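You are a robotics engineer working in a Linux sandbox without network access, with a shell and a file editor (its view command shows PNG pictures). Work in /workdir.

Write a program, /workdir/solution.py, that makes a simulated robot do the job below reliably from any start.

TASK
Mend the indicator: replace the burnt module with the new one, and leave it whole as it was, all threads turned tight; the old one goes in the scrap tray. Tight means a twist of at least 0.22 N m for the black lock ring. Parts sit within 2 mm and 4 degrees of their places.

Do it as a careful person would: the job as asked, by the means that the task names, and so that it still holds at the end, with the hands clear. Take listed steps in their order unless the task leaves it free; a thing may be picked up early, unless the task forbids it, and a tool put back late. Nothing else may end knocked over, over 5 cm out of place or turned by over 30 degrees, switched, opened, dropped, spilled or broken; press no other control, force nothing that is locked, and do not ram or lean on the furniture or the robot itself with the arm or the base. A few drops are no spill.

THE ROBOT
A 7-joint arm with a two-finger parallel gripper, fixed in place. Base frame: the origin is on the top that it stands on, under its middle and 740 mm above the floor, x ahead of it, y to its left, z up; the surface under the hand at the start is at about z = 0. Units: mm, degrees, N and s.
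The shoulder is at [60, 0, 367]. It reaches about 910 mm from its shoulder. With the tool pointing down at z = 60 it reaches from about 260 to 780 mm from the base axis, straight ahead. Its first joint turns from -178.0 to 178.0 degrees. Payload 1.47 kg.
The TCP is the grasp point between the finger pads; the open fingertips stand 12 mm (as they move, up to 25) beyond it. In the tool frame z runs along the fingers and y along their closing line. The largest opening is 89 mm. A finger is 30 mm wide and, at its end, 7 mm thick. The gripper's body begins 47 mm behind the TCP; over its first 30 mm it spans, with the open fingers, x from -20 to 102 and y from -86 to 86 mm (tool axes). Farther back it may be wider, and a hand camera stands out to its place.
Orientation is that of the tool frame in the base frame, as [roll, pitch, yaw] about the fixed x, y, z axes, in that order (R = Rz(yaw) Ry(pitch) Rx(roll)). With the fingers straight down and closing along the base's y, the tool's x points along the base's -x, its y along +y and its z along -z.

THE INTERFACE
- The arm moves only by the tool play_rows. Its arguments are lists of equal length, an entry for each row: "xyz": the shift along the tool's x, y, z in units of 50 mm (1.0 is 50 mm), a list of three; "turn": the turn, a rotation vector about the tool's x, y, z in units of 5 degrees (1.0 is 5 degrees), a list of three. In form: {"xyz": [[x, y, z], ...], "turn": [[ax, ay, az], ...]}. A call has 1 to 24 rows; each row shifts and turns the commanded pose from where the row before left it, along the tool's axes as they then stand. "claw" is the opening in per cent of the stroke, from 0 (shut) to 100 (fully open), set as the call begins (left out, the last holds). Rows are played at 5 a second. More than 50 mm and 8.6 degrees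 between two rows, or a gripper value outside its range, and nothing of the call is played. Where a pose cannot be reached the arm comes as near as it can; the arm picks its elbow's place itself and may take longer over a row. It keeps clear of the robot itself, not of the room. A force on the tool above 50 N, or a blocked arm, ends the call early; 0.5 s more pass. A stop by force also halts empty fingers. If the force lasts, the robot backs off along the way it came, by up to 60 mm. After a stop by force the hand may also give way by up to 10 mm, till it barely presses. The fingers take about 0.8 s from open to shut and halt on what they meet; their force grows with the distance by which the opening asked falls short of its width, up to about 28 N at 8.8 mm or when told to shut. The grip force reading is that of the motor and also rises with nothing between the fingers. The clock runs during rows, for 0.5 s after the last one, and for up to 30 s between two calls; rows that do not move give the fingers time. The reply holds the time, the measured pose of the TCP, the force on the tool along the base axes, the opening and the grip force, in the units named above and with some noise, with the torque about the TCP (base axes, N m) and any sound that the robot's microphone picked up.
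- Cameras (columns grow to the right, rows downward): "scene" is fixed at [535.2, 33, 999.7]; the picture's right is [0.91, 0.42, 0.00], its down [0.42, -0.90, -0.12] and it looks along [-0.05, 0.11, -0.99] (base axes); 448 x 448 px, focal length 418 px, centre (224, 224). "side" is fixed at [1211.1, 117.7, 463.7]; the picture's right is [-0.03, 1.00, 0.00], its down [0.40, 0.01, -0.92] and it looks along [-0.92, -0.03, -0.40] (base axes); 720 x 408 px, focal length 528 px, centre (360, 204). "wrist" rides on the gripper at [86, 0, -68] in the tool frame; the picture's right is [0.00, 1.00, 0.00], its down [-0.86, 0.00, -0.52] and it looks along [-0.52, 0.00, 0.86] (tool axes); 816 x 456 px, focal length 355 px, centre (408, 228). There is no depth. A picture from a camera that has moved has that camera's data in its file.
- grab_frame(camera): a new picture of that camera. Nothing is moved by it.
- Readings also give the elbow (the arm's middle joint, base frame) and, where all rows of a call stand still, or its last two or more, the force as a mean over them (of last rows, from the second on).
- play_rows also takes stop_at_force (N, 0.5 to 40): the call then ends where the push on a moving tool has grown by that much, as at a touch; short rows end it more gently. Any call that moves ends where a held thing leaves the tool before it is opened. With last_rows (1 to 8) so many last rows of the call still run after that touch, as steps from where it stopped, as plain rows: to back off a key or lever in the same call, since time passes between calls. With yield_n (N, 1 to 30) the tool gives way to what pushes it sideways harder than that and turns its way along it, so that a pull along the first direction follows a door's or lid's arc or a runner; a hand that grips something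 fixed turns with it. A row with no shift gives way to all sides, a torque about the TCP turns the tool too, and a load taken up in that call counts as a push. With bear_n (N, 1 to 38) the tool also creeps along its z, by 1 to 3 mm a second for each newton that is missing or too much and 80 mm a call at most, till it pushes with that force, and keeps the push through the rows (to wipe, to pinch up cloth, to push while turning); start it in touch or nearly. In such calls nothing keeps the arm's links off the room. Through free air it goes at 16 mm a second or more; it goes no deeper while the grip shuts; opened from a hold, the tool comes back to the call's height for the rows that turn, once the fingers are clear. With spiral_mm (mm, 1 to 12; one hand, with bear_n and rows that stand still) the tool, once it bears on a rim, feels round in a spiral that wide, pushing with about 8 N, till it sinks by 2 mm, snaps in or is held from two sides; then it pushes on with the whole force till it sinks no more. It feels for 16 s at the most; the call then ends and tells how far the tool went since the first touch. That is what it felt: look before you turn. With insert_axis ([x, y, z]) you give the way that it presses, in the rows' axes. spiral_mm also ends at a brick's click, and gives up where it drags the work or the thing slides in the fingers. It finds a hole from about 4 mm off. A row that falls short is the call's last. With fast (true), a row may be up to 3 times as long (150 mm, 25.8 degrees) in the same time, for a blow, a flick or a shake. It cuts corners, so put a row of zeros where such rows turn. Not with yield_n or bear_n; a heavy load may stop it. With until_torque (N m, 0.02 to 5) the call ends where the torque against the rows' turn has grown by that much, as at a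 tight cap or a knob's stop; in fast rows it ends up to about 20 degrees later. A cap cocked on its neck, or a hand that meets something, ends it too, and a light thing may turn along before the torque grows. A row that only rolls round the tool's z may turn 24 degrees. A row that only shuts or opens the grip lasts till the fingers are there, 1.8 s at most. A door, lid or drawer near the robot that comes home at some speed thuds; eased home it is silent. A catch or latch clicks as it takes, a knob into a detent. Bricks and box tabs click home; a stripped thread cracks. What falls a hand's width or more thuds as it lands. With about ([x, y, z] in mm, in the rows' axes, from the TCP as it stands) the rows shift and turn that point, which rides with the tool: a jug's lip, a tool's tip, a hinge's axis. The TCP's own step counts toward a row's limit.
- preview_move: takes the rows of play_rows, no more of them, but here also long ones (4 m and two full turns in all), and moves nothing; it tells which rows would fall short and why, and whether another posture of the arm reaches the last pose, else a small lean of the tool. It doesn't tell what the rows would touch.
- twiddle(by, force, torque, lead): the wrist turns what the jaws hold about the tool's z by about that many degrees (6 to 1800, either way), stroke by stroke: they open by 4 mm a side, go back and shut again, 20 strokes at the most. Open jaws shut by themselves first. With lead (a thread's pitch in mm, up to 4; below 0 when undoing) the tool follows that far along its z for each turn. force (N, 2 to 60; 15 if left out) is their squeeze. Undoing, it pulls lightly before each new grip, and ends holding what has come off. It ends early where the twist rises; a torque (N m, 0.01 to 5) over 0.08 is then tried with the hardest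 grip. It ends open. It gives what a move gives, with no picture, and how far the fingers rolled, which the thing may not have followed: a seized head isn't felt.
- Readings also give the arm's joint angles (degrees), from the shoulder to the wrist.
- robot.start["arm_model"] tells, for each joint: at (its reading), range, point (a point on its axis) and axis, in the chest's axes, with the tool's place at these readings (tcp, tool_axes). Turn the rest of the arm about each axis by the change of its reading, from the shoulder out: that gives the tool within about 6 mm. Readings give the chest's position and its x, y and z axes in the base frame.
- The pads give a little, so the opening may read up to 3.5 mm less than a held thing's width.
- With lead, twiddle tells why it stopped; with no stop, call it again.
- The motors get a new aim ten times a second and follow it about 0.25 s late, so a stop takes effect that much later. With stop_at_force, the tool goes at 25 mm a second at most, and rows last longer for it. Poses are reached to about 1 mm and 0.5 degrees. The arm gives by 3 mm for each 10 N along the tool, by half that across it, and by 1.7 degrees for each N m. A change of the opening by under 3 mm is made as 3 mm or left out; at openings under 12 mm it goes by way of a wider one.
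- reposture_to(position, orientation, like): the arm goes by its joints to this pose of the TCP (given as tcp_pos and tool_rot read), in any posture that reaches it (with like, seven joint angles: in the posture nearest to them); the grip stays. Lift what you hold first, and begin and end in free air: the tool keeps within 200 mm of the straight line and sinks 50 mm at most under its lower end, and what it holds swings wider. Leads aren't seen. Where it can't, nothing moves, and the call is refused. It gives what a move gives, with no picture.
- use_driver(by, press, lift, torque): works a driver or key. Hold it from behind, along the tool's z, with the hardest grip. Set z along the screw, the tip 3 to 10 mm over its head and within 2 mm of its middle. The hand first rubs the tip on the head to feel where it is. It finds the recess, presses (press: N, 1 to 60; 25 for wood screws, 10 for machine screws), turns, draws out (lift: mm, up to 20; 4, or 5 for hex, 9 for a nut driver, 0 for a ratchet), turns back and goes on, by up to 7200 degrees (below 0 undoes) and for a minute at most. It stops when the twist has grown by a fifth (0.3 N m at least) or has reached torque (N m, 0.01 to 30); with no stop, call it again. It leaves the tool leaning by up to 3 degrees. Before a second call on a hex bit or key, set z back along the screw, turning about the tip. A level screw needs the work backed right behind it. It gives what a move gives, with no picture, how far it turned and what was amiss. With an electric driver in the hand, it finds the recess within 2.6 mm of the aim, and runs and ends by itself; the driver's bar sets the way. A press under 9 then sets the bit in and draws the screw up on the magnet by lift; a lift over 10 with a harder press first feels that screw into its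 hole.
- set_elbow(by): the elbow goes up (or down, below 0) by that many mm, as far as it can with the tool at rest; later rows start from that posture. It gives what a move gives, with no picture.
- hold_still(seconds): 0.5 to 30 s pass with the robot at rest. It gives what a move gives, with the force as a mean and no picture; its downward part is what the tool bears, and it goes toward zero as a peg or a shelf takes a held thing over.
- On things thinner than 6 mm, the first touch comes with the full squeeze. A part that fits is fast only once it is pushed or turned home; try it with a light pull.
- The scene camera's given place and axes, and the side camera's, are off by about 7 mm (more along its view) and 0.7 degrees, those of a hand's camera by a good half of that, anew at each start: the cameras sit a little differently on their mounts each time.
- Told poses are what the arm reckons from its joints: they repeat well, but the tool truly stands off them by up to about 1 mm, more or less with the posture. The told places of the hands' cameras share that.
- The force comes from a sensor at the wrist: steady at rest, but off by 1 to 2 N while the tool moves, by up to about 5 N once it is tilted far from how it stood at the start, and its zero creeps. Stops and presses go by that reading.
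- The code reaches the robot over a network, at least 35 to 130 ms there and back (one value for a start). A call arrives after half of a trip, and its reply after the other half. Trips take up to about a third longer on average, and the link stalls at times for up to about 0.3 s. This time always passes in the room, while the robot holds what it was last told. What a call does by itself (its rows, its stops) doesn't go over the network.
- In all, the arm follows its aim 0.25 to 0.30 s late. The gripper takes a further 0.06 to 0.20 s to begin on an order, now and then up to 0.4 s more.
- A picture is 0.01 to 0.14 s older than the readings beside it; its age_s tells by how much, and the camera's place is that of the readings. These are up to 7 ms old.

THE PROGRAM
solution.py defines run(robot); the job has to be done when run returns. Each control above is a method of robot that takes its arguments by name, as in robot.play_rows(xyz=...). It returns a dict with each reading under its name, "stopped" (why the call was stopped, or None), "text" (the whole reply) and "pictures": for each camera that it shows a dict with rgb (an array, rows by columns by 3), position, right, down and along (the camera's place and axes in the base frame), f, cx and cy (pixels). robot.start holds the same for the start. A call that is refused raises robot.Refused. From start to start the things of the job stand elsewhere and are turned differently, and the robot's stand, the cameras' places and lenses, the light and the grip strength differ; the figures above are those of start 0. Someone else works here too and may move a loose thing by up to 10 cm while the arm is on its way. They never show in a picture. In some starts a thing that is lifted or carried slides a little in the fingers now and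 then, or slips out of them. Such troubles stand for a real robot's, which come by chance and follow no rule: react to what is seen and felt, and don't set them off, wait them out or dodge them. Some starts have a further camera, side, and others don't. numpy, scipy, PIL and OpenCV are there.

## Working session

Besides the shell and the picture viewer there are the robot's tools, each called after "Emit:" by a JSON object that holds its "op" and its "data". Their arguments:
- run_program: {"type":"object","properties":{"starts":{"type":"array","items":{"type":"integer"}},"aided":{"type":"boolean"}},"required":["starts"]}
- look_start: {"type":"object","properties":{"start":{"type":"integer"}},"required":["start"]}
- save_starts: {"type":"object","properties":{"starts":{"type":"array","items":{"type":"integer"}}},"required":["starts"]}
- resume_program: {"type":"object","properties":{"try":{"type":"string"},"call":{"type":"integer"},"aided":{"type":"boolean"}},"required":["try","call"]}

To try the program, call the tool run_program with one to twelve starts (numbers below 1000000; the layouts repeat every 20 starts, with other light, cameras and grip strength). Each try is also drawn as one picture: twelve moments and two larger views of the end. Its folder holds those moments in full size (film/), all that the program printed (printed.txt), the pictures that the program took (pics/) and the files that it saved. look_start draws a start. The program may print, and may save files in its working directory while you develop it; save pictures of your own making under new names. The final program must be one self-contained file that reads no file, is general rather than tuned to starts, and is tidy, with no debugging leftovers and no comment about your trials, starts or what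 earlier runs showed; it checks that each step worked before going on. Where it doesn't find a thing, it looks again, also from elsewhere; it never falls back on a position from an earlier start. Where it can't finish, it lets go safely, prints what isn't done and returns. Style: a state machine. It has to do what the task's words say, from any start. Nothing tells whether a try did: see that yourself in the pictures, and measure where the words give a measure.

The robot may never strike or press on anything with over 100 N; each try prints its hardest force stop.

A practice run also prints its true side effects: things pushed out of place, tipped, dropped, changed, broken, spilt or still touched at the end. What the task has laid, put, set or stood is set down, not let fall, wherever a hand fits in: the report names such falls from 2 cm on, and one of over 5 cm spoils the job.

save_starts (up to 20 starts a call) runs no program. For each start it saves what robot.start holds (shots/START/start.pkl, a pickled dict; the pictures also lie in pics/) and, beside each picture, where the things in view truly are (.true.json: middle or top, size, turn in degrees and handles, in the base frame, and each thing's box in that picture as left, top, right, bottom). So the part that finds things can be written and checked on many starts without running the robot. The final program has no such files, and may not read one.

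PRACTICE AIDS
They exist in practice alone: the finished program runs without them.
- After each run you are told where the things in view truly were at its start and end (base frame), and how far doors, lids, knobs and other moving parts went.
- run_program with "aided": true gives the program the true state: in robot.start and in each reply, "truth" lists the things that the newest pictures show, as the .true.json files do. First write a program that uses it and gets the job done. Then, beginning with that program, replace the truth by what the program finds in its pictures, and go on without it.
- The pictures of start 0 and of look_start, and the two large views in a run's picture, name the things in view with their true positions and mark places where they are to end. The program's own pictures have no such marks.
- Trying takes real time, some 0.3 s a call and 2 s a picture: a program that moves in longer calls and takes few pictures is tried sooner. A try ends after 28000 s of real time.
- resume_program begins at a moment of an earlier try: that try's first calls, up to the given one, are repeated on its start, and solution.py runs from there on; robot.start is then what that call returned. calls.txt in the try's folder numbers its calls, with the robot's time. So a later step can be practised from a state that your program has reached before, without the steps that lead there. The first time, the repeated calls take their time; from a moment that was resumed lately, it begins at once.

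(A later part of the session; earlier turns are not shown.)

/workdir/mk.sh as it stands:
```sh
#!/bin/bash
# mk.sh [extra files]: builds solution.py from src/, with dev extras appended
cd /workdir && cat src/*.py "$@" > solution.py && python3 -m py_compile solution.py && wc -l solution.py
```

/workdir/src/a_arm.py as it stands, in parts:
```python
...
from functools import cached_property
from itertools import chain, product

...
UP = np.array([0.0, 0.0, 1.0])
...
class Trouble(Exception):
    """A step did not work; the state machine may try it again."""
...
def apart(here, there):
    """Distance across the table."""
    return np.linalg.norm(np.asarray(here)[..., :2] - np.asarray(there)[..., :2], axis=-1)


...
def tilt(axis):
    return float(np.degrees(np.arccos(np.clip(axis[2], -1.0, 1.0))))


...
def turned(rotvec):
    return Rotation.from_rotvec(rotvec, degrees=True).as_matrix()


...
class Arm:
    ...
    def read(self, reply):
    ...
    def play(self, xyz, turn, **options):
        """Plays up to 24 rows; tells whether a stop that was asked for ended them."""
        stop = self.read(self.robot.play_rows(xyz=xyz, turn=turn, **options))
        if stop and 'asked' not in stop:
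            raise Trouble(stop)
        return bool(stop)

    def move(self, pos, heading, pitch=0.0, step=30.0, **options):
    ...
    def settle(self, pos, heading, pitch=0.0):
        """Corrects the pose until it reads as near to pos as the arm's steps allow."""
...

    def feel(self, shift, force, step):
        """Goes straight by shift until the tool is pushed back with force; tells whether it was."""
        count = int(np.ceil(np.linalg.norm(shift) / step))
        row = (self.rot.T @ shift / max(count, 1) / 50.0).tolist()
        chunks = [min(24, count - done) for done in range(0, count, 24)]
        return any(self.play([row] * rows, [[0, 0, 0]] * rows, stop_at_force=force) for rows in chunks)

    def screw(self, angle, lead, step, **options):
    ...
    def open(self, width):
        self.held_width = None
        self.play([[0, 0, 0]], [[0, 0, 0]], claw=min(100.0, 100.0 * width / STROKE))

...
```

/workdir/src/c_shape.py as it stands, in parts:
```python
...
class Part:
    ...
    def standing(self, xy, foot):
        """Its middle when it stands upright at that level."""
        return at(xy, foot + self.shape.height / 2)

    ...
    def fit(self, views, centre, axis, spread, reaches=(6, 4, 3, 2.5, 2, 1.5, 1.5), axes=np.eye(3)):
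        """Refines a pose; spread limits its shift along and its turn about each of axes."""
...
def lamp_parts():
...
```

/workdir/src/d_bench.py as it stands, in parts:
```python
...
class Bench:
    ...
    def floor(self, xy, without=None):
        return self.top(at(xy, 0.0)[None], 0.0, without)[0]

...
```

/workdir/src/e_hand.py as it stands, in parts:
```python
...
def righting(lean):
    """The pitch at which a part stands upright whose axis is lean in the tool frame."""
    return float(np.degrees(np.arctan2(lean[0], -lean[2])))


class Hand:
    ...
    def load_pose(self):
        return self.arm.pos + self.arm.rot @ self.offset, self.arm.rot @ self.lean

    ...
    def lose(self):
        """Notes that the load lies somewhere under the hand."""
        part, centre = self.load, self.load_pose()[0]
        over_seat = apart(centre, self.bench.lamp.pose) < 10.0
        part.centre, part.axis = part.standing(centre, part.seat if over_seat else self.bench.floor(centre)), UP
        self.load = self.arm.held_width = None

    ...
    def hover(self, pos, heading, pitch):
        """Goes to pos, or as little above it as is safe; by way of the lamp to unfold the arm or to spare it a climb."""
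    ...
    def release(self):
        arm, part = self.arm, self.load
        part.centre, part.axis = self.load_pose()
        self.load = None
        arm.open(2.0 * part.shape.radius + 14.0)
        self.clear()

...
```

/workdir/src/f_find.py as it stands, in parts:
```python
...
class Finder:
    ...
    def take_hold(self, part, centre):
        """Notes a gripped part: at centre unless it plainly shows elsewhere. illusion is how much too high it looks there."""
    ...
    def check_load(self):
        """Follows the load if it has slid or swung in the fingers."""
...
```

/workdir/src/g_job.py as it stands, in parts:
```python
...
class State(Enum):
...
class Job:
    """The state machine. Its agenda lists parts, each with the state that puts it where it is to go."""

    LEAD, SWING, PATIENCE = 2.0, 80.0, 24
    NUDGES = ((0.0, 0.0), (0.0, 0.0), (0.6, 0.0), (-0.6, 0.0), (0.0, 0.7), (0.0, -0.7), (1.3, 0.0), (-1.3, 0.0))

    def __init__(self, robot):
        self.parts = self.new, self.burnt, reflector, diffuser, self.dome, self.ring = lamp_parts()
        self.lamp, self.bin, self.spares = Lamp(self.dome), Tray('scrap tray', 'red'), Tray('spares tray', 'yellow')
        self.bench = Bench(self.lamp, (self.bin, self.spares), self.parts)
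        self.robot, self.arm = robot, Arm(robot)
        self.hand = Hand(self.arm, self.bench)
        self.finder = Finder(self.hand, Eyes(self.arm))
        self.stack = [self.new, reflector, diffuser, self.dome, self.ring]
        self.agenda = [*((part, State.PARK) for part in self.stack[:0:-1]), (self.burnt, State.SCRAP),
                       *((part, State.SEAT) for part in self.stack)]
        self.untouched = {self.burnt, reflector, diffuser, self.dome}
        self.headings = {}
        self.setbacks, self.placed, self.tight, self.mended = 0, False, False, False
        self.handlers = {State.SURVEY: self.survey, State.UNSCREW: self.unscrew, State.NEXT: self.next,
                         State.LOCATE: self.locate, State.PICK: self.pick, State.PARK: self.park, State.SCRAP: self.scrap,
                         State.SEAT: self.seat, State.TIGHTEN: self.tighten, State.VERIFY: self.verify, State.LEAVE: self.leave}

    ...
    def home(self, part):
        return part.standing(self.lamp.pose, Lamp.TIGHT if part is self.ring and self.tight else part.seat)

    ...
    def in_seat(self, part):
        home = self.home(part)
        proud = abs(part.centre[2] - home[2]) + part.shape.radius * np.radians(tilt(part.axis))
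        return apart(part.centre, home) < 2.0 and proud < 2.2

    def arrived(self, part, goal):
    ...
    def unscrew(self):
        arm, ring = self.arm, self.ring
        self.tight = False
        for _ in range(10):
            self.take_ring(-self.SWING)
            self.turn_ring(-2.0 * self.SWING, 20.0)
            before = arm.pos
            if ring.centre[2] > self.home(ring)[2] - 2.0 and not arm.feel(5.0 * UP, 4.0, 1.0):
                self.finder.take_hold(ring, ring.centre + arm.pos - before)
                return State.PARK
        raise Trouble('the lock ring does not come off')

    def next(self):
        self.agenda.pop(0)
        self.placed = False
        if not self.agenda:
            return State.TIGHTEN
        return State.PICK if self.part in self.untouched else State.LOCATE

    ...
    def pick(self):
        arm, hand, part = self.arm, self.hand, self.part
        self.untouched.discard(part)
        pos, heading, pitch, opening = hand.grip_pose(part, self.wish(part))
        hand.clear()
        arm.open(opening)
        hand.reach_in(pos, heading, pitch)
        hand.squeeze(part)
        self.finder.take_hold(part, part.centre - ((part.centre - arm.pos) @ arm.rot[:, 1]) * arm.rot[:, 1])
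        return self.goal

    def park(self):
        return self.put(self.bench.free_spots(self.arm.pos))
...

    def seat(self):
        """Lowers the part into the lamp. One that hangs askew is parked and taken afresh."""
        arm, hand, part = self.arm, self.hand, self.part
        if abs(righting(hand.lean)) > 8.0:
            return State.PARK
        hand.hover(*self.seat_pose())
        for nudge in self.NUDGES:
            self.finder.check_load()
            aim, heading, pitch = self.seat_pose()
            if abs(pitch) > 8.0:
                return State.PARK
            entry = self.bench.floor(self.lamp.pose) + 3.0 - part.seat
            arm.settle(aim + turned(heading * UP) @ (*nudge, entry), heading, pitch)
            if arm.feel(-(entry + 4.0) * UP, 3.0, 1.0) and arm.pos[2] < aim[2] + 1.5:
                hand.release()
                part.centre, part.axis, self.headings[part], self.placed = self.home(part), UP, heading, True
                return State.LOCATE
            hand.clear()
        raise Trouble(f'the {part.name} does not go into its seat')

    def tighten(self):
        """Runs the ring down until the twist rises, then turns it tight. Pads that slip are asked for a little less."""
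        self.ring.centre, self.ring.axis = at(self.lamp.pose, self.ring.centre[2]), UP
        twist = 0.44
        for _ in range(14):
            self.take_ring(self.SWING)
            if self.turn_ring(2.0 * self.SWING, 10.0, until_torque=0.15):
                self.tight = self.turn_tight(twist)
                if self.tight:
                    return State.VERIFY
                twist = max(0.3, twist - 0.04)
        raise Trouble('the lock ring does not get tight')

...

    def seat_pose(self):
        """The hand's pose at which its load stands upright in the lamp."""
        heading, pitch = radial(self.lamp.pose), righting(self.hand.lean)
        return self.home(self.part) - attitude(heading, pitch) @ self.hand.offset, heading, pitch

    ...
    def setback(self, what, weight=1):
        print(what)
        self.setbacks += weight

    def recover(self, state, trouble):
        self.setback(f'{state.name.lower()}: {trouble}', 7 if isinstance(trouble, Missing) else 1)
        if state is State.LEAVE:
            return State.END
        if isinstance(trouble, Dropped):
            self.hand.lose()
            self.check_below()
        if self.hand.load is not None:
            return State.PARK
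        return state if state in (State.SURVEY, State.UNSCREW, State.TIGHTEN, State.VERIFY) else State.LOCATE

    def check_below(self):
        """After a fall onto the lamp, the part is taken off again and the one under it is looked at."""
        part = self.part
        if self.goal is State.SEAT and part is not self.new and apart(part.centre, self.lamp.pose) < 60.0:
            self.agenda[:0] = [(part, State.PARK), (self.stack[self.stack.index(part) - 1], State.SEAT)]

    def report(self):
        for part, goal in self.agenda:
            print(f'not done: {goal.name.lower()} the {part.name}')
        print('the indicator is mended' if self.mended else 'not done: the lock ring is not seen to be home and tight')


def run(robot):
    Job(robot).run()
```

```bash
cd /workdir; cat src/b_view.py
```

```text
# ---------------------------------------------------------------- pictures

def crosses_box(eye, points, low, high):
    """Which lines of sight from eye to points pass through a box."""
    way = points - eye
    way = np.where(np.abs(way) < 1e-9, 1e-9, way)
    lower, upper = (low - eye) / way, (high - eye) / way
    enter, leave = np.minimum(lower, upper).max(axis=-1), np.maximum(lower, upper).min(axis=-1)
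    return (enter < leave) & (enter < 1.0) & (leave > 0.0)


def firmness(slope):
    """Between 0 for the picture's grain and 1 for a clear edge."""
    return np.clip((slope - 0.12) / 0.45, 0.0, 1.0)


class View:
    """One picture with its camera; hand is the pose and opening of the gripper that carries the camera."""

    def __init__(self, picture, eye=None, hand=None):
        self.rgb = np.asarray(picture['rgb'], np.float32)
        self.tone = cv2.GaussianBlur(np.sqrt(self.rgb + 12.0), (0, 0), 0.7)
        self.f, self.middle = picture['f'], np.array([picture['cx'], picture['cy']]) - 0.5
        self.told_eye = np.array(picture['position'] if eye is None else eye, float)
        self.told_axes = np.array([picture[name] for name in ('right', 'down', 'along')], float)
        self.hand = hand
        self.remount(np.zeros(6))

    @cached_property
    def coarse(self):
        """The same view at half the size, in which a rough guess still meets the edges."""
        right, down, along = self.axes
        cx, cy = (self.middle + 0.5) / 2
        rgb = cv2.resize(self.rgb, None, fx=0.5, fy=0.5, interpolation=cv2.INTER_AREA)
        return View(dict(rgb=rgb, f=self.f / 2, cx=cx, cy=cy, right=right, down=down, along=along), self.eye, self.hand)

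    def remount(self, mount):
        """Corrects the camera by a shift and a turn in its own axes."""
        self.eye = self.told_eye + mount[:3] @ self.told_axes
        self.axes = turned(mount[3:]) @ self.told_axes

    def project(self, points):
        local = (points - self.eye) @ self.axes.T
        return self.middle + self.f * local[..., :2] / np.maximum(local[..., 2:], 1e-3)

    def cast(self, pixels, z):
        """Where the rays through pixels meet the level z."""
        rays = (pixels - self.middle) / self.f @ self.axes[:2] + self.axes[2]
        return self.eye + rays * (z - self.eye[2]) / np.minimum(rays[..., 2:], -1e-3)

    def scale(self, point):
        """Pixels for each mm at a point."""
        return self.f / max((point - self.eye) @ self.axes[2], 40.0)

    def sample(self, image, pixels):
        """The image's values at rows of pixels; zero outside it."""
        return cv2.remap(image, np.clip(pixels, -9.0, 9000.0).astype(np.float32), None, cv2.INTER_LINEAR)

    def sees(self, points):
        """Which points lie in the picture and are not behind a finger."""
        pixels = self.project(points)
        seen = np.all((pixels > 4.0) & (pixels < np.array(self.rgb.shape[1::-1]) - 5.0), axis=-1)
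        if self.hand is not None:
            pos, rot, width = self.hand
            eye, local = (self.eye - pos) @ rot, (points - pos) @ rot
            for low, high in finger_boxes(width - 0.6, fingertip(width), 1.8):
                seen &= ~crosses_box(eye, local, low, high)
        return seen

    @cached_property
    def colours(self):
        hue, vivid, bright = cv2.split(cv2.cvtColor(cv2.GaussianBlur(self.rgb, (0, 0), 0.8) / 255.0, cv2.COLOR_RGB2HSV))
        mat = (hue > 145) & (hue < 203) & (vivid > 0.2) & (bright > 0.08)
        usual = np.median(bright[mat]) if mat.any() else 0.35
        masks = {'mat': mat,
                 'amber': (hue > 16) & (hue < 37) & (vivid > 0.5) & (bright > 0.28),
                 'yellow': (hue > 38) & (hue < 58) & (vivid > 0.42) & (bright > 0.15),
                 'red': ((hue < 12) | (hue > 345)) & (vivid > 0.42) & (bright > 0.15),
                 'pale': (vivid < 0.27) & (bright > 0.85 * usual),
                 'dark': ~mat & (vivid < 0.55) & (bright < 1.15 * usual)}
        return {name: mask.astype(np.float32) for name, mask in masks.items()}

    @cached_property
    def field(self):
        """Edges as vectors at twice their normal's angle, so that clutter cancels along a line."""
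        dx, dy = (cv2.Sobel(self.tone, -1, *order) / 8.0 for order in ((1, 0), (0, 1)))
        xx, yy, xy = (cv2.GaussianBlur(part.sum(axis=2), (0, 0), 0.6) for part in (dx * dx, dy * dy, dx * dy))
        return np.stack([xx - yy, 2.0 * xy], axis=2) * (firmness(np.sqrt(xx + yy)) / (xx + yy + 1e-9))[..., None]

    def normals(self, points, tangents):
        pixels = self.project(points)
        along = self.project(points + 0.1 * tangents) - pixels
        return pixels, along[:, ::-1] * [1.0, -1.0] / (np.linalg.norm(along, axis=1, keepdims=True) + 1e-9)

    def scan(self, points, tangents, reach):
        """Slides model lines over the picture; gives the share of them on edges at best, and that shift."""
        seen = self.sees(points)
        if seen.sum() < max(10, 0.4 * len(points)):
            return 0.0, np.zeros(2)
        pixels, normals = self.normals(points[seen], tangents[seen])
        cells, reach = np.round(pixels).astype(int), int(reach)
        low, high = cells.min(axis=0), cells.max(axis=0)
        patch = cv2.warpAffine(self.field, np.float32([[1, 0, reach - low[0]], [0, 1, reach - low[1]]]),
                               tuple((high - low + 2 * reach + 1).tolist()), flags=cv2.INTER_NEAREST)
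        windows = sliding_window_view(patch, (2 * reach + 1,) * 2, axis=(0, 1))[tuple((cells - low).T[::-1])]
        wanted = np.stack([normals[:, 0] ** 2 - normals[:, 1] ** 2, 2.0 * normals.prod(axis=1)], axis=1)
        scores = np.tensordot(wanted.astype(np.float32), windows, 2) / max(len(cells), 0.75 * len(points))
        row, column = np.unravel_index(scores.argmax(), scores.shape)
        return float(scores[row, column]), np.array([column - reach, row - reach], float)

    def edges(self, points, tangents, reach):
        """For points of model lines: the nearest edge across each, its normal and its firmness."""
        pixels, normals = self.normals(points, tangents)
        steps = np.arange(-np.ceil(2 * reach) - 2, np.ceil(2 * reach) + 3) / 2.0
        line, along = pixels[:, None] + steps[:, None] * normals[:, None], normals[:, None, ::-1] * [-1.0, 1.0]
        colour = sum(self.sample(self.tone, line + s * along) for s in (-1.2, 0.0, 1.2)) / 3.0
        slope = np.linalg.norm(colour[:, 2:] - colour[:, :-2], axis=2)
        before, peak, after = slope[:, :-2], slope[:, 1:-1], slope[:, 2:]
        merit = (peak >= before) * (peak > after) * np.sqrt(np.minimum(peak, 2.5)) * np.exp(-(steps[2:-2] / reach) ** 2)
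        pick = np.arange(len(points)), merit.argmax(axis=1)
        bend = np.minimum(before[pick] - 2 * peak[pick] + after[pick], -1e-6)
        offsets = steps[2:-2][pick[1]] + 0.25 * np.clip((before[pick] - after[pick]) / bend, -1, 1)
        return pixels + offsets[:, None] * normals, normals, firmness(peak[pick]) * (merit[pick] > 0)

    def cover(self, points):
        """A mask of all that lies within the outline of points."""
        mask = np.zeros(self.rgb.shape[:2], np.uint8)
        hull = cv2.convexHull(np.round(np.clip(self.project(points), -3000, 3000)).astype(np.int32))
        return cv2.fillConvexPoly(mask, hull, 1) > 0

    def patches(self, mask, z, least, most):
        """The middles, at the level z, of the mask's patches whose area in square mm lies between two limits."""
        _, _, stats, pixels = cv2.connectedComponentsWithStats(mask.astype(np.uint8))
        return [middle for middle, area in zip(self.cast(pixels[1:], z), stats[1:, cv2.CC_STAT_AREA])
                if least < area / self.scale(middle) ** 2 < most and apart(middle, SHOULDER) < 900.0]


class Eyes:
    """Takes pictures. The hand camera's place is reckoned from the TCP and corrected by mount."""

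    def __init__(self, arm):
        self.arm, self.mount = arm, np.zeros(6)
        self.lever = None

    def look(self):
        arm = self.arm
        arm.rest()
        picture = arm.robot.grab_frame(camera='wrist')['pictures']['wrist']
        axes = np.array([picture[name] for name in ('right', 'down', 'along')], float)
        if self.lever is None:
            self.lever = axes @ (picture['position'] - arm.pos)
        view = View(picture, arm.pos + self.lever @ axes, (arm.pos, arm.rot, arm.width))
        view.remount(self.mount)
        return view

    def overview(self):
        return View(self.arm.robot.grab_frame(camera='scene')['pictures']['scene'])


def align(views, lines, place, spread, reaches, start=None):
    """Fits parameters so that model lines lie on the edges of the views.

    lines(values, view) gives points and tangents in the model's own frame, and place(values, view, points)
    puts such points into the base frame. spread tells how far each parameter may stray from start."""
    spread = np.array(spread, float)
    values = start = np.zeros(len(spread)) if start is None else start
    for reach in reaches:
        matches = []
        for view in views:
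            points, tangents = lines(values, view)
            world = place(values, view, points)
            tangents, seen = place(values, view, points + tangents) - world, view.sees(world)
            if seen.sum() >= 8:
                matches.append((view, points[seen], *view.edges(world[seen], tangents[seen], reach)))
        if not matches:
            break

        def misses(trial):
            return np.concatenate([((view.project(place(trial, view, points)) - found) * normals).sum(axis=1)
                                   for view, points, found, normals, _ in matches])

        trust = np.concatenate([match[4] for match in matches])
        miss = misses(values)
        slope = np.stack([(misses(values + 0.01 * unit) - miss) / 0.01 for unit in np.eye(len(values))], axis=1)
        step = np.zeros(len(values))
        for _ in range(4):
            weight = trust / (1.0 + ((miss + slope @ step) / (0.3 * reach)) ** 2) ** 2
            step = -np.linalg.solve(slope.T @ (weight[:, None] * slope) + np.diag(spread ** -2),
                                    slope.T @ (weight * miss) + (values - start) / spread ** 2)
        values = values + step
    return values
```

```bash
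cd /workdir && cp -r src old/src4 && python3 - <<'EOF'
import re
def sub(path, old, new):
    s=open(path).read()
    assert s.count(old)==1, (path, old, s.count(old))
    open(path,'w').write(s.replace(old,new))

sub('src/a_arm.py', '''    def feel(self, shift, force, step):
        """Goes straight by shift until the tool is pushed back with force; tells whether it was."""
        count = int(np.ceil(np.linalg.norm(shift) / step))
        row = (self.rot.T @ shift / max(count, 1) / 50.0).tolist()
        chunks = [min(24, count - done) for done in range(0, count, 24)]
        return any(self.play([row] * rows, [[0, 0, 0]] * rows, stop_at_force=force) for rows in chunks)
''', '''    def feel(self, shift, force, step, wag=0.0):
        """Goes straight by shift until the tool is pushed back with force; tells whether it was.

        With wag it twists to and fro about the vertical, by so much a row, so that friction doesn't jam a close fit."""
        count = int(np.ceil(np.linalg.norm(shift) / step))
        row = (self.rot.T @ shift / max(count, 1) / 50.0).tolist()
        turns = [(sign * wag / 5.0 * self.rot[2]).tolist() for sign in (1, 1, -1, -1, -1, -1, 1, 1) * 3]
        chunks = [min(24, count - done) for done in range(0, count, 24)]
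        return any(self.play([row] * rows, turns[:rows], stop_at_force=force) for rows in chunks)
''')

g='src/g_job.py'
sub(g, '''    LEAD, SWING, PATIENCE = 2.0, 80.0, 24
''', '''    LEAD, SWING, WAG, ASKEW, PATIENCE = 2.0, 80.0, 7.5, 4.0, 24
''')
sub(g, '''        self.parts = self.new, self.burnt, reflector, diffuser, self.dome, self.ring = lamp_parts()
''', '''        self.parts = self.new, self.burnt, reflector, self.diffuser, self.dome, self.ring = lamp_parts()
''')
sub(g, '''[self.new, reflector, diffuser, self.dome, self.ring]''', '''[self.new, reflector, self.diffuser, self.dome, self.ring]''')
sub(g, '''{self.burnt, reflector, diffuser, self.dome}
        self.headings = {}
''', '''{self.burnt, reflector, self.diffuser, self.dome}
        self.headings, self.nudges = {}, {part: cycle(self.NUDGES) for part in self.stack}
''')
sub('src/a_arm.py', 'from itertools import chain, product', 'from itertools import chain, cycle, product')
sub(g, '''        proud = abs(part.centre[2] - home[2]) + part.shape.radius * np.radians(tilt(part.axis))
        return apart(part.centre, home) < 2.0 and proud < 2.2
''', '''        return apart(part.centre, home) < 2.0 and abs(part.centre[2] - home[2]) < 1.6 and tilt(part.axis) < 5.5
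''')
sub(g, '''                self.finder.take_hold(ring, ring.centre + arm.pos - before)
''', '''                self.finder.take_hold(ring, ring.centre + arm.pos - before)
                self.draw_out()
''')
sub(g, '''* arm.rot[:, 1])
        return self.goal
''', '''* arm.rot[:, 1])
        self.draw_out()
        return self.goal
''')
s=open(g).read()
a=s.index('    def seat(self):'); b=s.index('    def tighten(self):')
s=s[:a]+'''    def seat(self):
        """Twists the part down into the lamp. One that hangs askew is parked and taken afresh."""
        arm, hand, part = self.arm, self.hand, self.part
        if abs(righting(hand.lean)) < self.ASKEW:
            hand.hover(*self.seat_pose())
            self.finder.check_load()
        aim, heading, pitch = self.seat_pose()
        if abs(pitch) >= self.ASKEW:
            return State.PARK
        entry = self.bench.floor(self.lamp.pose) + 3.0 - part.seat
        arm.settle(aim + turned(heading * UP) @ (*next(self.nudges[part]), entry), heading, pitch)
        for _ in range(2):
            if arm.feel((aim[2] - 4.0 - arm.pos[2]) * UP, 4.0, 1.0, self.WAG) and arm.pos[2] < aim[2] + 1.5:
                arm.move(arm.pos, heading, pitch)
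                hand.release()
                part.centre, part.axis, self.headings[part], self.placed = self.home(part), UP, heading, True
                return State.LOCATE
        self.draw_out()
        self.setback(f'the {part.name} does not go into its seat')
        self.check_below()
        return self.goal

'''+s[b:]
open(g,'w').write(s)
sub(g, '''    def seat_pose(self):
''', '''    def draw_out(self):
        """Lifts a load that is in the lamp clear of it, twisting it so that it drags nothing along."""
        centre = self.hand.load_pose()[0]
        depth = self.bench.floor(self.lamp.pose) + 3.0 - centre[2] + self.part.shape.height / 2
        if apart(centre, self.lamp.pose) < 6.0 and depth > 0.0 and self.arm.feel(depth * UP, 15.0, 1.0, self.WAG):
            raise Trouble(f'the {self.part.name} sticks in the lamp')

    def seat_pose(self):
''')
s=open(g).read()
a=s.index('        if isinstance(trouble, Dropped):\n            self.hand.lose()'); b=s.index('    def report(self):')
s=s[:a]+'''        if isinstance(trouble, Dropped):
            self.hand.lose()
            self.check_below()
        if self.hand.load is not None:
            return State.PARK
        if isinstance(trouble, Missing) and state is State.LOCATE and self.part is self.diffuser:
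            return self.look_under_dome()
        return state if state in (State.SURVEY, State.UNSCREW, State.TIGHTEN, State.VERIFY) else State.LOCATE

    def check_below(self):
        """After a mishap over the lamp, the part is parked and the one under it is looked at before it goes on again."""
        part = self.part
        if self.goal is State.SEAT and part is not self.new and apart(self.arm.pos, self.lamp.pose) < 60.0:
            self.agenda[:0] = [(part, State.PARK), (self.stack[self.stack.index(part) - 1], State.SEAT)]

    def look_under_dome(self):
        """The dome may have carried the diffuser off, so it is moved on."""
        self.diffuser.centre, self.diffuser.axis = self.diffuser.standing(self.dome.centre, 0.0), UP
        self.agenda.insert(0, (self.dome, State.PARK))
        return State.PICK

'''+s[b:]
open(g,'w').write(s)
EOF
./mk.sh dev/rec.py
```

```text
1518 solution.py
```

Emit:
{"op": "run_program", "data": {"starts": [59,24,34,35,38,31,32,37,41,45,53,56], "aided": true}}

```text
start 59: the program ran to its end; ended at 767 s after 480 calls; force stops 0; side effects: none; picture: runs/024_start59/film.png
truly, at the start (base frame, mm): new module middle [503.0, -206.0, 11.0], turned -172.0 degrees; amber dome middle [350.0, -80.0, 65.0], turned 180.0 degrees; black lock ring middle [350.0, -80.0, 43.0], turned 180.0 degrees; scrap top [130.0, -170.0, 4.0], turned 180.0 degrees
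truly, at the end (base frame, mm): new module middle [350.0, -81.0, 51.0], turned -162.0 degrees; reflector cup middle [351.0, -80.0, 56.0], turned -180.0 degrees; white diffuser middle [352.0, -80.0, 70.0], turned 177.0 degrees; amber dome middle [512.0, -59.0, 21.0], turned -170.0 degrees; black lock ring middle [513.0, -59.0, 28.0], turned 6.0 degrees; burnt module middle [149.0, -169.0, 11.0], turned -179.0 degrees; scrap top [130.0, -170.0, 4.0], turned 180.0 degrees; spares tray middle [503.0, -206.0, 10.0], turned -172.0 degrees; scrap tray middle [130.0, -170.0, 10.0], turned 180.0 degrees; leaflet middle [238.0, -423.0, 133.0], turned -177.0 degrees
 653.6   unfold [-26.  20.  29. 142. -25.  23.  19.] -> [-15. -14.  -0. 129.   0.  64.  -0.]
 659.2   feel -34.9 False [459.6  49.3  40.4] p -0.1 [-0.3, 0.6, 0.1] 
 662.9   hold dome [459.47  50.26  21.5 ] d [ 0.  0. -0.] ill -0.11 tcp [459.3  50.3  37.9] h 7.0 p -0.2 w 41.5 #57 T ([460.0, 50.0, 21.0], 'tilt', 0, 'yaw', -158.0)
 662.9 SEAT dome q [  1.  27.   4. 141. -11.  12.   8.]
 668.6   load [349.74 -80.61 111.  ] moved [ 0.  0. -0.] lean -0.2>-0.2 w 41.5 #58 T ([350.0, -81.0, 111.0], 'tilt', 0, 'yaw', 180.0)
 681.8   feel -40.8 True [350.3 -80.5  81.7] p -0.2 [-0.5, 0.5, 0.3] foot 43.8 off [ 0.92 -0.1 ]
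 685.8 LOCATE dome q [-14.  -3.  -2. 163.  -1.  20.   1.]
 695.3   study dome like 0.94/0.94 n2 raw [350.31 -80.36  65.07] tilt 0.4 -> [350.31 -80.36  65.07] #60 T ([351.0, -81.0, 65.0], 'tilt', 0, 'yaw', 179.0)
 695.3 LOCATE lockring q [-12.  -7.  -4. 163.  -1.  24.   0.]
 706.1   study lock ring like 0.74/0.74 n2 raw [500.19 -60.13   8.2 ] tilt 0.2 -> [500.2  -60.12   8.  ] #62 T ([501.0, -60.0, 8.0], 'tilt', 0, 'yaw', -12.0)
 706.1 PICK lockring q [-20.  25.  11. 134. -12.  22.   9.]
 711.9   feel -47.5 False [499.9 -58.7  25.4] p -0.0 [-0.9, 0.4, 0.1] 
 717.0   hold lock ring [500.17 -60.28   8.  ] d [ 0.  0. -0.] ill 0.59 tcp [500.5 -60.3  24. ] h -7.7 p 0.1 w 57.6 #63 T ([501.0, -61.0, 8.0], 'tilt', 0, 'yaw', -12.0)
 717.0 SEAT lockring q [-17.  34.   7. 131. -15.  15.  11.]
 723.0   load [349.96 -80.69 107.1 ] moved [ 0. -0. -0.] lean 0.1>0.1 w 57.6 #64 T ([350.0, -81.0, 107.0], 'tilt', 0, 'yaw', -20.0)
 734.1   feel -53.5 True [349.2 -80.3  86.5] p -0.2 [-0.5, 0.6, 0.2] foot 62.5 off [-0.84 -0.3 ]
 735.5   feel -26.5 True [350.1 -80.5  86. ] p 0.2 [-0.8, 0.4, -0.1] foot 62.0 off [ 0.1  -0.42]
 742.5   feel 27.6 False [350.1 -80.8 114.4] p 0.1 [-0.8, -0.1, -0.3] foot 90.4 off [ 0.06 -0.69]
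the lock ring does not go into its seat
 742.5 PARK lockring q [-24.  -2.   9. 163.   2.  18. -20.]
 748.3   load [499.41 -60.    62.94] moved [-0.44  0.04  0.36] lean 0.1>-3.2 w 57.6 #65 T ([500.0, -60.0, 64.0], 'tilt', 4, 'yaw', -13.0)
 754.6   feel -47.9 True [501.5 -60.5  54.2] p -3.4 [-0.5, 0.3, -0.1] foot 29.9
park: it does not land where it should
 754.6 LEAVE lockring q [-18.  30.   9. 130. -10.  25.   7.]
 760.8   feel -79.6 True [501.9 -60.6  53.5] p -3.4 [-0.7, 0.4, 0.0] foot 29.2
not done: park the lock ring
not done: seat the dome
not done: seat the lock ring
not done: the lock ring is not seen to be home and tight
 766.7 end; setbacks 10 cpu 21

start 24: the program ran to its end; ended at 695 s after 431 calls; force stops 0; side effects: none; picture: runs/024_start24/film.png
truly, at the start (base frame, mm): new module middle [657.0, -25.0, 11.0], turned -156.0 degrees; amber dome middle [500.0, 20.0, 65.0], turned -180.0 degrees; black lock ring middle [500.0, 20.0, 43.0], turned -180.0 degrees; scrap top [280.0, -70.0, 4.0], turned -180.0 degrees; scrap tray middle [280.0, -70.0, 10.0], turned -180.0 degrees
truly, at the end (base frame, mm): new module middle [501.0, 20.0, 51.0], turned 179.0 degrees; amber dome middle [500.0, 20.0, 65.0], turned 180.0 degrees; black lock ring middle [500.0, 20.0, 43.0], turned 164.0 degrees; burnt module middle [281.0, -71.0, 11.0], turned -111.0 degrees; scrap top [280.0, -70.0, 4.0], turned 180.0 degrees; spares tray middle [657.0, -25.0, 10.0], turned -156.0 degrees; leaflet middle [405.0, -247.0, 133.0], turned 179.0 degrees; scrap tray middle [280.0, -70.0, 10.0], turned 180.0 degrees
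', 0, 'yaw', 179.0)
 532.8 LOCATE lockring q [ 26.  16. -23. 135.  12.  31.  -9.]
 543.1   study lock ring like 0.79/0.79 n2 raw [500.27 149.82   8.09] tilt 0.5 -> [500.21 149.85   8.  ] #54 T ([501.0, 150.0, 8.0], 'tilt', 0, 'yaw', -5.0)
 543.1 PICK lockring q [ 29.  27. -10. 129.  10.  25.  -8.]
 548.9   feel -48.6 False [500.2 150.7  25.7] p -0.1 [-0.3, 0.2, 0.0] 
 554.8   hold lock ring [500.38 149.36   8.  ] d [0. 0. 0.] ill 0.33 tcp [500.4 149.4  24.3] h 18.6 p -0.0 w 58.0 #55 T ([501.0, 149.0, 8.0], 'tilt', 0, 'yaw', -5.0)
 554.8 SEAT lockring q [ 28.  36.  -8. 127.  14.  18. -10.]
 560.1   load [500.77  20.6  107.4 ] moved [ 0.  0. -0.] lean 0.0>0.0 w 58.0 #56 T ([501.0, 21.0, 108.0], 'tilt', 0, 'yaw', -21.0)
 574.4   feel -54.4 True [500.4  20.1  64.3] p -0.0 [-0.5, 0.0, 0.4] foot 40.0 off [ 0.   -0.06]
 577.6 LOCATE lockring q [ 21.  23. -16. 134.  16.  24. -12.]
 588.1   study lock ring like 0.76/0.76 n2 raw [500.1   20.05  48.27] tilt 1.6 -> [500.1   20.05  48.27] #58 T ([500.0, 20.0, 48.0], 'tilt', 0, 'yaw', -23.0)
 588.1 TIGHTEN  q [ 22.  18. -18. 135.  12.  28.  -9.]
 596.1   feel -52.4 False [500.7  21.2  66.7] p 0.3 [-0.3, 0.2, -0.1] 
 603.7   turn (160.0, 10.0) {'until_torque': 0.15} False by 160.2 [500.2  20.1  63.4] [-1.5, 0.4, 3.2] Tz 0.03 w 57.6
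 616.7   turn (160.0, 10.0) {'until_torque': 0.15} False by 160.1 [499.9  19.5  62.4] [-1.2, -2.5, 1.8] Tz 0.05 w 57.6
 628.5   turn (160.0, 10.0) {'until_torque': 0.15} False by 160.4 [500.1  19.9  60.8] [-2.7, -0.7, 3.0] Tz 0.03 w 58.0
 642.1   turn (160.0, 10.0) {'until_torque': 0.15} False by 160.0 [499.9  19.6  60.7] [-2.9, -0.6, 3.3] Tz 0.03 w 58.0
 654.5   turn (160.0, 10.0) {'until_torque': 0.15} False by 160.2 [499.9  19.5  59.2] [-3.1, -0.6, 3.2] Tz 0.04 w 57.6
 667.8   turn (160.0, 10.0) {'until_torque': 0.15} True by 89.0 [500.9  19.9  59.3] [0.8, 0.4, 0.1] Tz -0.19 w 57.2
 670.4   tight (0.44,) True [0.31, 0.8, 0.78] from ([500.0, 20.0, 43.0], 'tilt', 0, 'yaw', 164.0) to ([500.0, 20.0, 43.0], 'tilt', 0, 'yaw', 164.0)
 670.4 VERIFY  q [ 24.  29. -18. 133.  25.  20.  -6.]
 681.9   study lock ring like 0.73/0.73 n2 raw [500.    20.08  42.62] tilt 1.9 -> [500.    20.08  42.62] #60 T ([500.0, 20.0, 43.0], 'tilt', 0, 'yaw', 164.0)
 691.9   study dome like 0.96/0.96 n2 raw [499.81  20.11  65.57] tilt 0.8 -> [499.81  20.11  65.57] #62 T ([500.0, 20.0, 65.0], 'tilt', 0, 'yaw', 180.0)
 691.9 LEAVE  q [ 24.  16. -21. 135.  11.  32.  -8.]
the indicator is mended
 694.7 end; setbacks 1 cpu 20

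start 34: the program ran to its end; ended at 696 s after 428 calls; force stops 0; side effects: none; picture: runs/024_start34/film.png
truly, at the start (base frame, mm): new module middle [643.0, -61.0, 11.0], turned -158.0 degrees; amber dome middle [450.0, -80.0, 65.0], turned 180.0 degrees; black lock ring middle [450.0, -80.0, 43.0], turned 180.0 degrees; scrap top [230.0, -170.0, 4.0], turned 180.0 degrees; scrap tray middle [230.0, -170.0, 10.0], turned 180.0 degrees; spares tray middle [643.0, -61.0, 10.0], turned -158.0 degrees
truly, at the end (base frame, mm): new module middle [450.0, -81.0, 51.0], turned -163.0 degrees; amber dome middle [451.0, -81.0, 65.0], turned 177.0 degrees; black lock ring middle [450.0, -80.0, 43.0], turned 160.0 degrees; burnt module middle [229.0, -171.0, 11.0], turned 146.0 degrees; scrap top [230.0, -170.0, 4.0], turned 180.0 degrees; spares tray middle [643.0, -61.0, 10.0], turned -158.0 degrees; leaflet middle [558.0, -364.0, 133.0], turned -172.0 degrees; scrap tray middle [230.0, -170.0, 10.0], turned 180.0 degrees
1 LOCATE lockring q [-13.   8.   1. 144.  -1.  28.   1.]
 541.9   study lock ring like 0.71/0.71 n2 raw [460.57  49.2    7.98] tilt 0.4 -> [460.55  49.2    8.  ] #52 T ([461.0, 49.0, 8.0], 'tilt', 0, 'yaw', -1.0)
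 541.9 PICK lockring q [ -8.  20.  12. 142. -14.  18.  11.]
 547.6   feel -48.5 False [460.7  48.7  26. ] p -0.1 [-0.1, 0.0, 0.1] 
 555.3   hold lock ring [460.49  49.63   8.  ] d [0. 0. 0.] ill -0.07 tcp [460.5  49.6  23.9] h 7.2 p 0.4 w 57.0 #53 T ([461.0, 50.0, 8.0], 'tilt', 0, 'yaw', -1.0)
 555.3 SEAT lockring q [ -4.  30.   8. 140. -21.  10.  16.]
 560.6   load [449.89 -79.63 107.3 ] moved [ 0. -0.  0.] lean 0.4>0.4 w 57.0 #54 T ([450.0, -80.0, 107.0], 'tilt', 0, 'yaw', -20.0)
 574.1   feel -54.1 True [451.4 -79.9  64.4] p 0.2 [2.7, 0.1, -0.9] foot 40.5 off [1.05 0.42]
 577.5 LOCATE lockring q [-21.  17.   8. 144.  -6.  19.   5.]
 586.6   study lock ring like 0.77/0.77 n2 raw [450.14 -80.08  47.78] tilt 2.2 -> [450.14 -80.08  47.78] #56 T ([450.0, -80.0, 48.0], 'tilt', 0, 'yaw', -25.0)
 586.6 TIGHTEN  q [-17.  12.   5. 144.  -2.  25.   2.]
 594.6   feel -52.8 False [450.6 -81.2  64.6] p 0.1 [0.0, -0.4, 0.1] 
 601.1   turn (160.0, 10.0) {'until_torque': 0.15} False by 160.5 [449.8 -79.8  63.1] [-1.0, 0.9, 3.3] Tz 0.03 w 58.1
 616.0   turn (160.0, 10.0) {'until_torque': 0.15} False by 160.7 [449.9 -80.2  62.1] [-3.7, 0.0, 4.5] Tz 0.03 w 57.7
 629.3   turn (160.0, 10.0) {'until_torque': 0.15} False by 160.2 [450.  -79.6  60.6] [0.2, 3.1, -0.1] Tz 0.03 w 57.0
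 641.4   turn (160.0, 10.0) {'until_torque': 0.15} False by 160.1 [450.  -79.8  59.6] [-1.7, 2.4, 2.7] Tz 0.03 w 57.0
 656.4   turn (160.0, 10.0) {'until_torque': 0.15} False by 159.9 [450.  -80.2  58.5] [0.9, 0.1, 0.8] Tz 0.03 w 57.7
 669.0   turn (160.0, 10.0) {'until_torque': 0.15} True by 90.6 [450.5 -80.4  58.8] [0.4, 0.4, 0.6] Tz -0.04 w 56.7
 675.4   tight (0.44,) True [0.02, 0.14, 0.07, 0.28, 0.44, 0.41, 0.63, 0.66] from ([450.0, -80.0, 43.0], 'tilt', 0, 'yaw', 169.0) to ([450.0, -80.0, 43.0], 'tilt', 0, 'yaw', 160.0)
 675.4 VERIFY  q [ -3.  23.  -7. 143.  10.  15.  14.]
 685.0   study lock ring like 0.77/0.77 n2 raw [449.95 -80.2   42.94] tilt 2.0 -> [449.95 -80.2   42.94] #58 T ([450.0, -80.0, 43.0], 'tilt', 0, 'yaw', 160.0)
 693.3   study dome like 0.95/0.95 n2 raw [450.63 -80.4   65.15] tilt 0.3 -> [450.63 -80.4   65.15] #60 T ([451.0, -81.0, 65.0], 'tilt', 0, 'yaw', 177.0)
 693.3 LEAVE  q [  1.   9. -12. 144.   4.  28.  -2.]
the indicator is mended
 696.0 end; setbacks 0 cpu 19

start 35: the program ran to its end; ended at 662 s after 424 calls; force stops 0; side effects: none; picture: runs/024_start35/film.png
truly, at the start (base frame, mm): new module middle [232.0, 411.0, 11.0], turned -2.0 degrees; amber dome middle [450.0, 280.0, 65.0], turned 0.0 degrees; black lock ring middle [450.0, 280.0, 43.0], turned 0.0 degrees; scrap top [670.0, 370.0, 4.0], turned 0.0 degrees; scrap tray middle [670.0, 370.0, 10.0], turned 0.0 degrees; leaflet middle [499.0, 606.0, 133.0], turned -4.0 degrees; spares tray middle [232.0, 411.0, 10.0], turned -2.0 degrees
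truly, at the end (base frame, mm): new module middle [450.0, 280.0, 51.0], turned -42.0 degrees; amber dome middle [450.0, 280.0, 65.0], turned 1.0 degrees; black lock ring middle [450.0, 280.0, 43.0], turned -12.0 degrees; burnt module middle [648.0, 352.0, 11.0], turned 56.0 degrees; scrap top [669.0, 370.0, 4.0], turned 0.0 degrees; scrap tray middle [669.0, 370.0, 10.0], turned 0.0 degrees; spares tray middle [232.0, 411.0, 10.0], turned -2.0 degrees; leaflet middle [499.0, 606.0, 133.0], turned -4.0 degrees
t', 0, 'yaw', 142.0)
 495.7 PICK lockring q [ 33.  22. -11. 139.  11.  20.  -3.]
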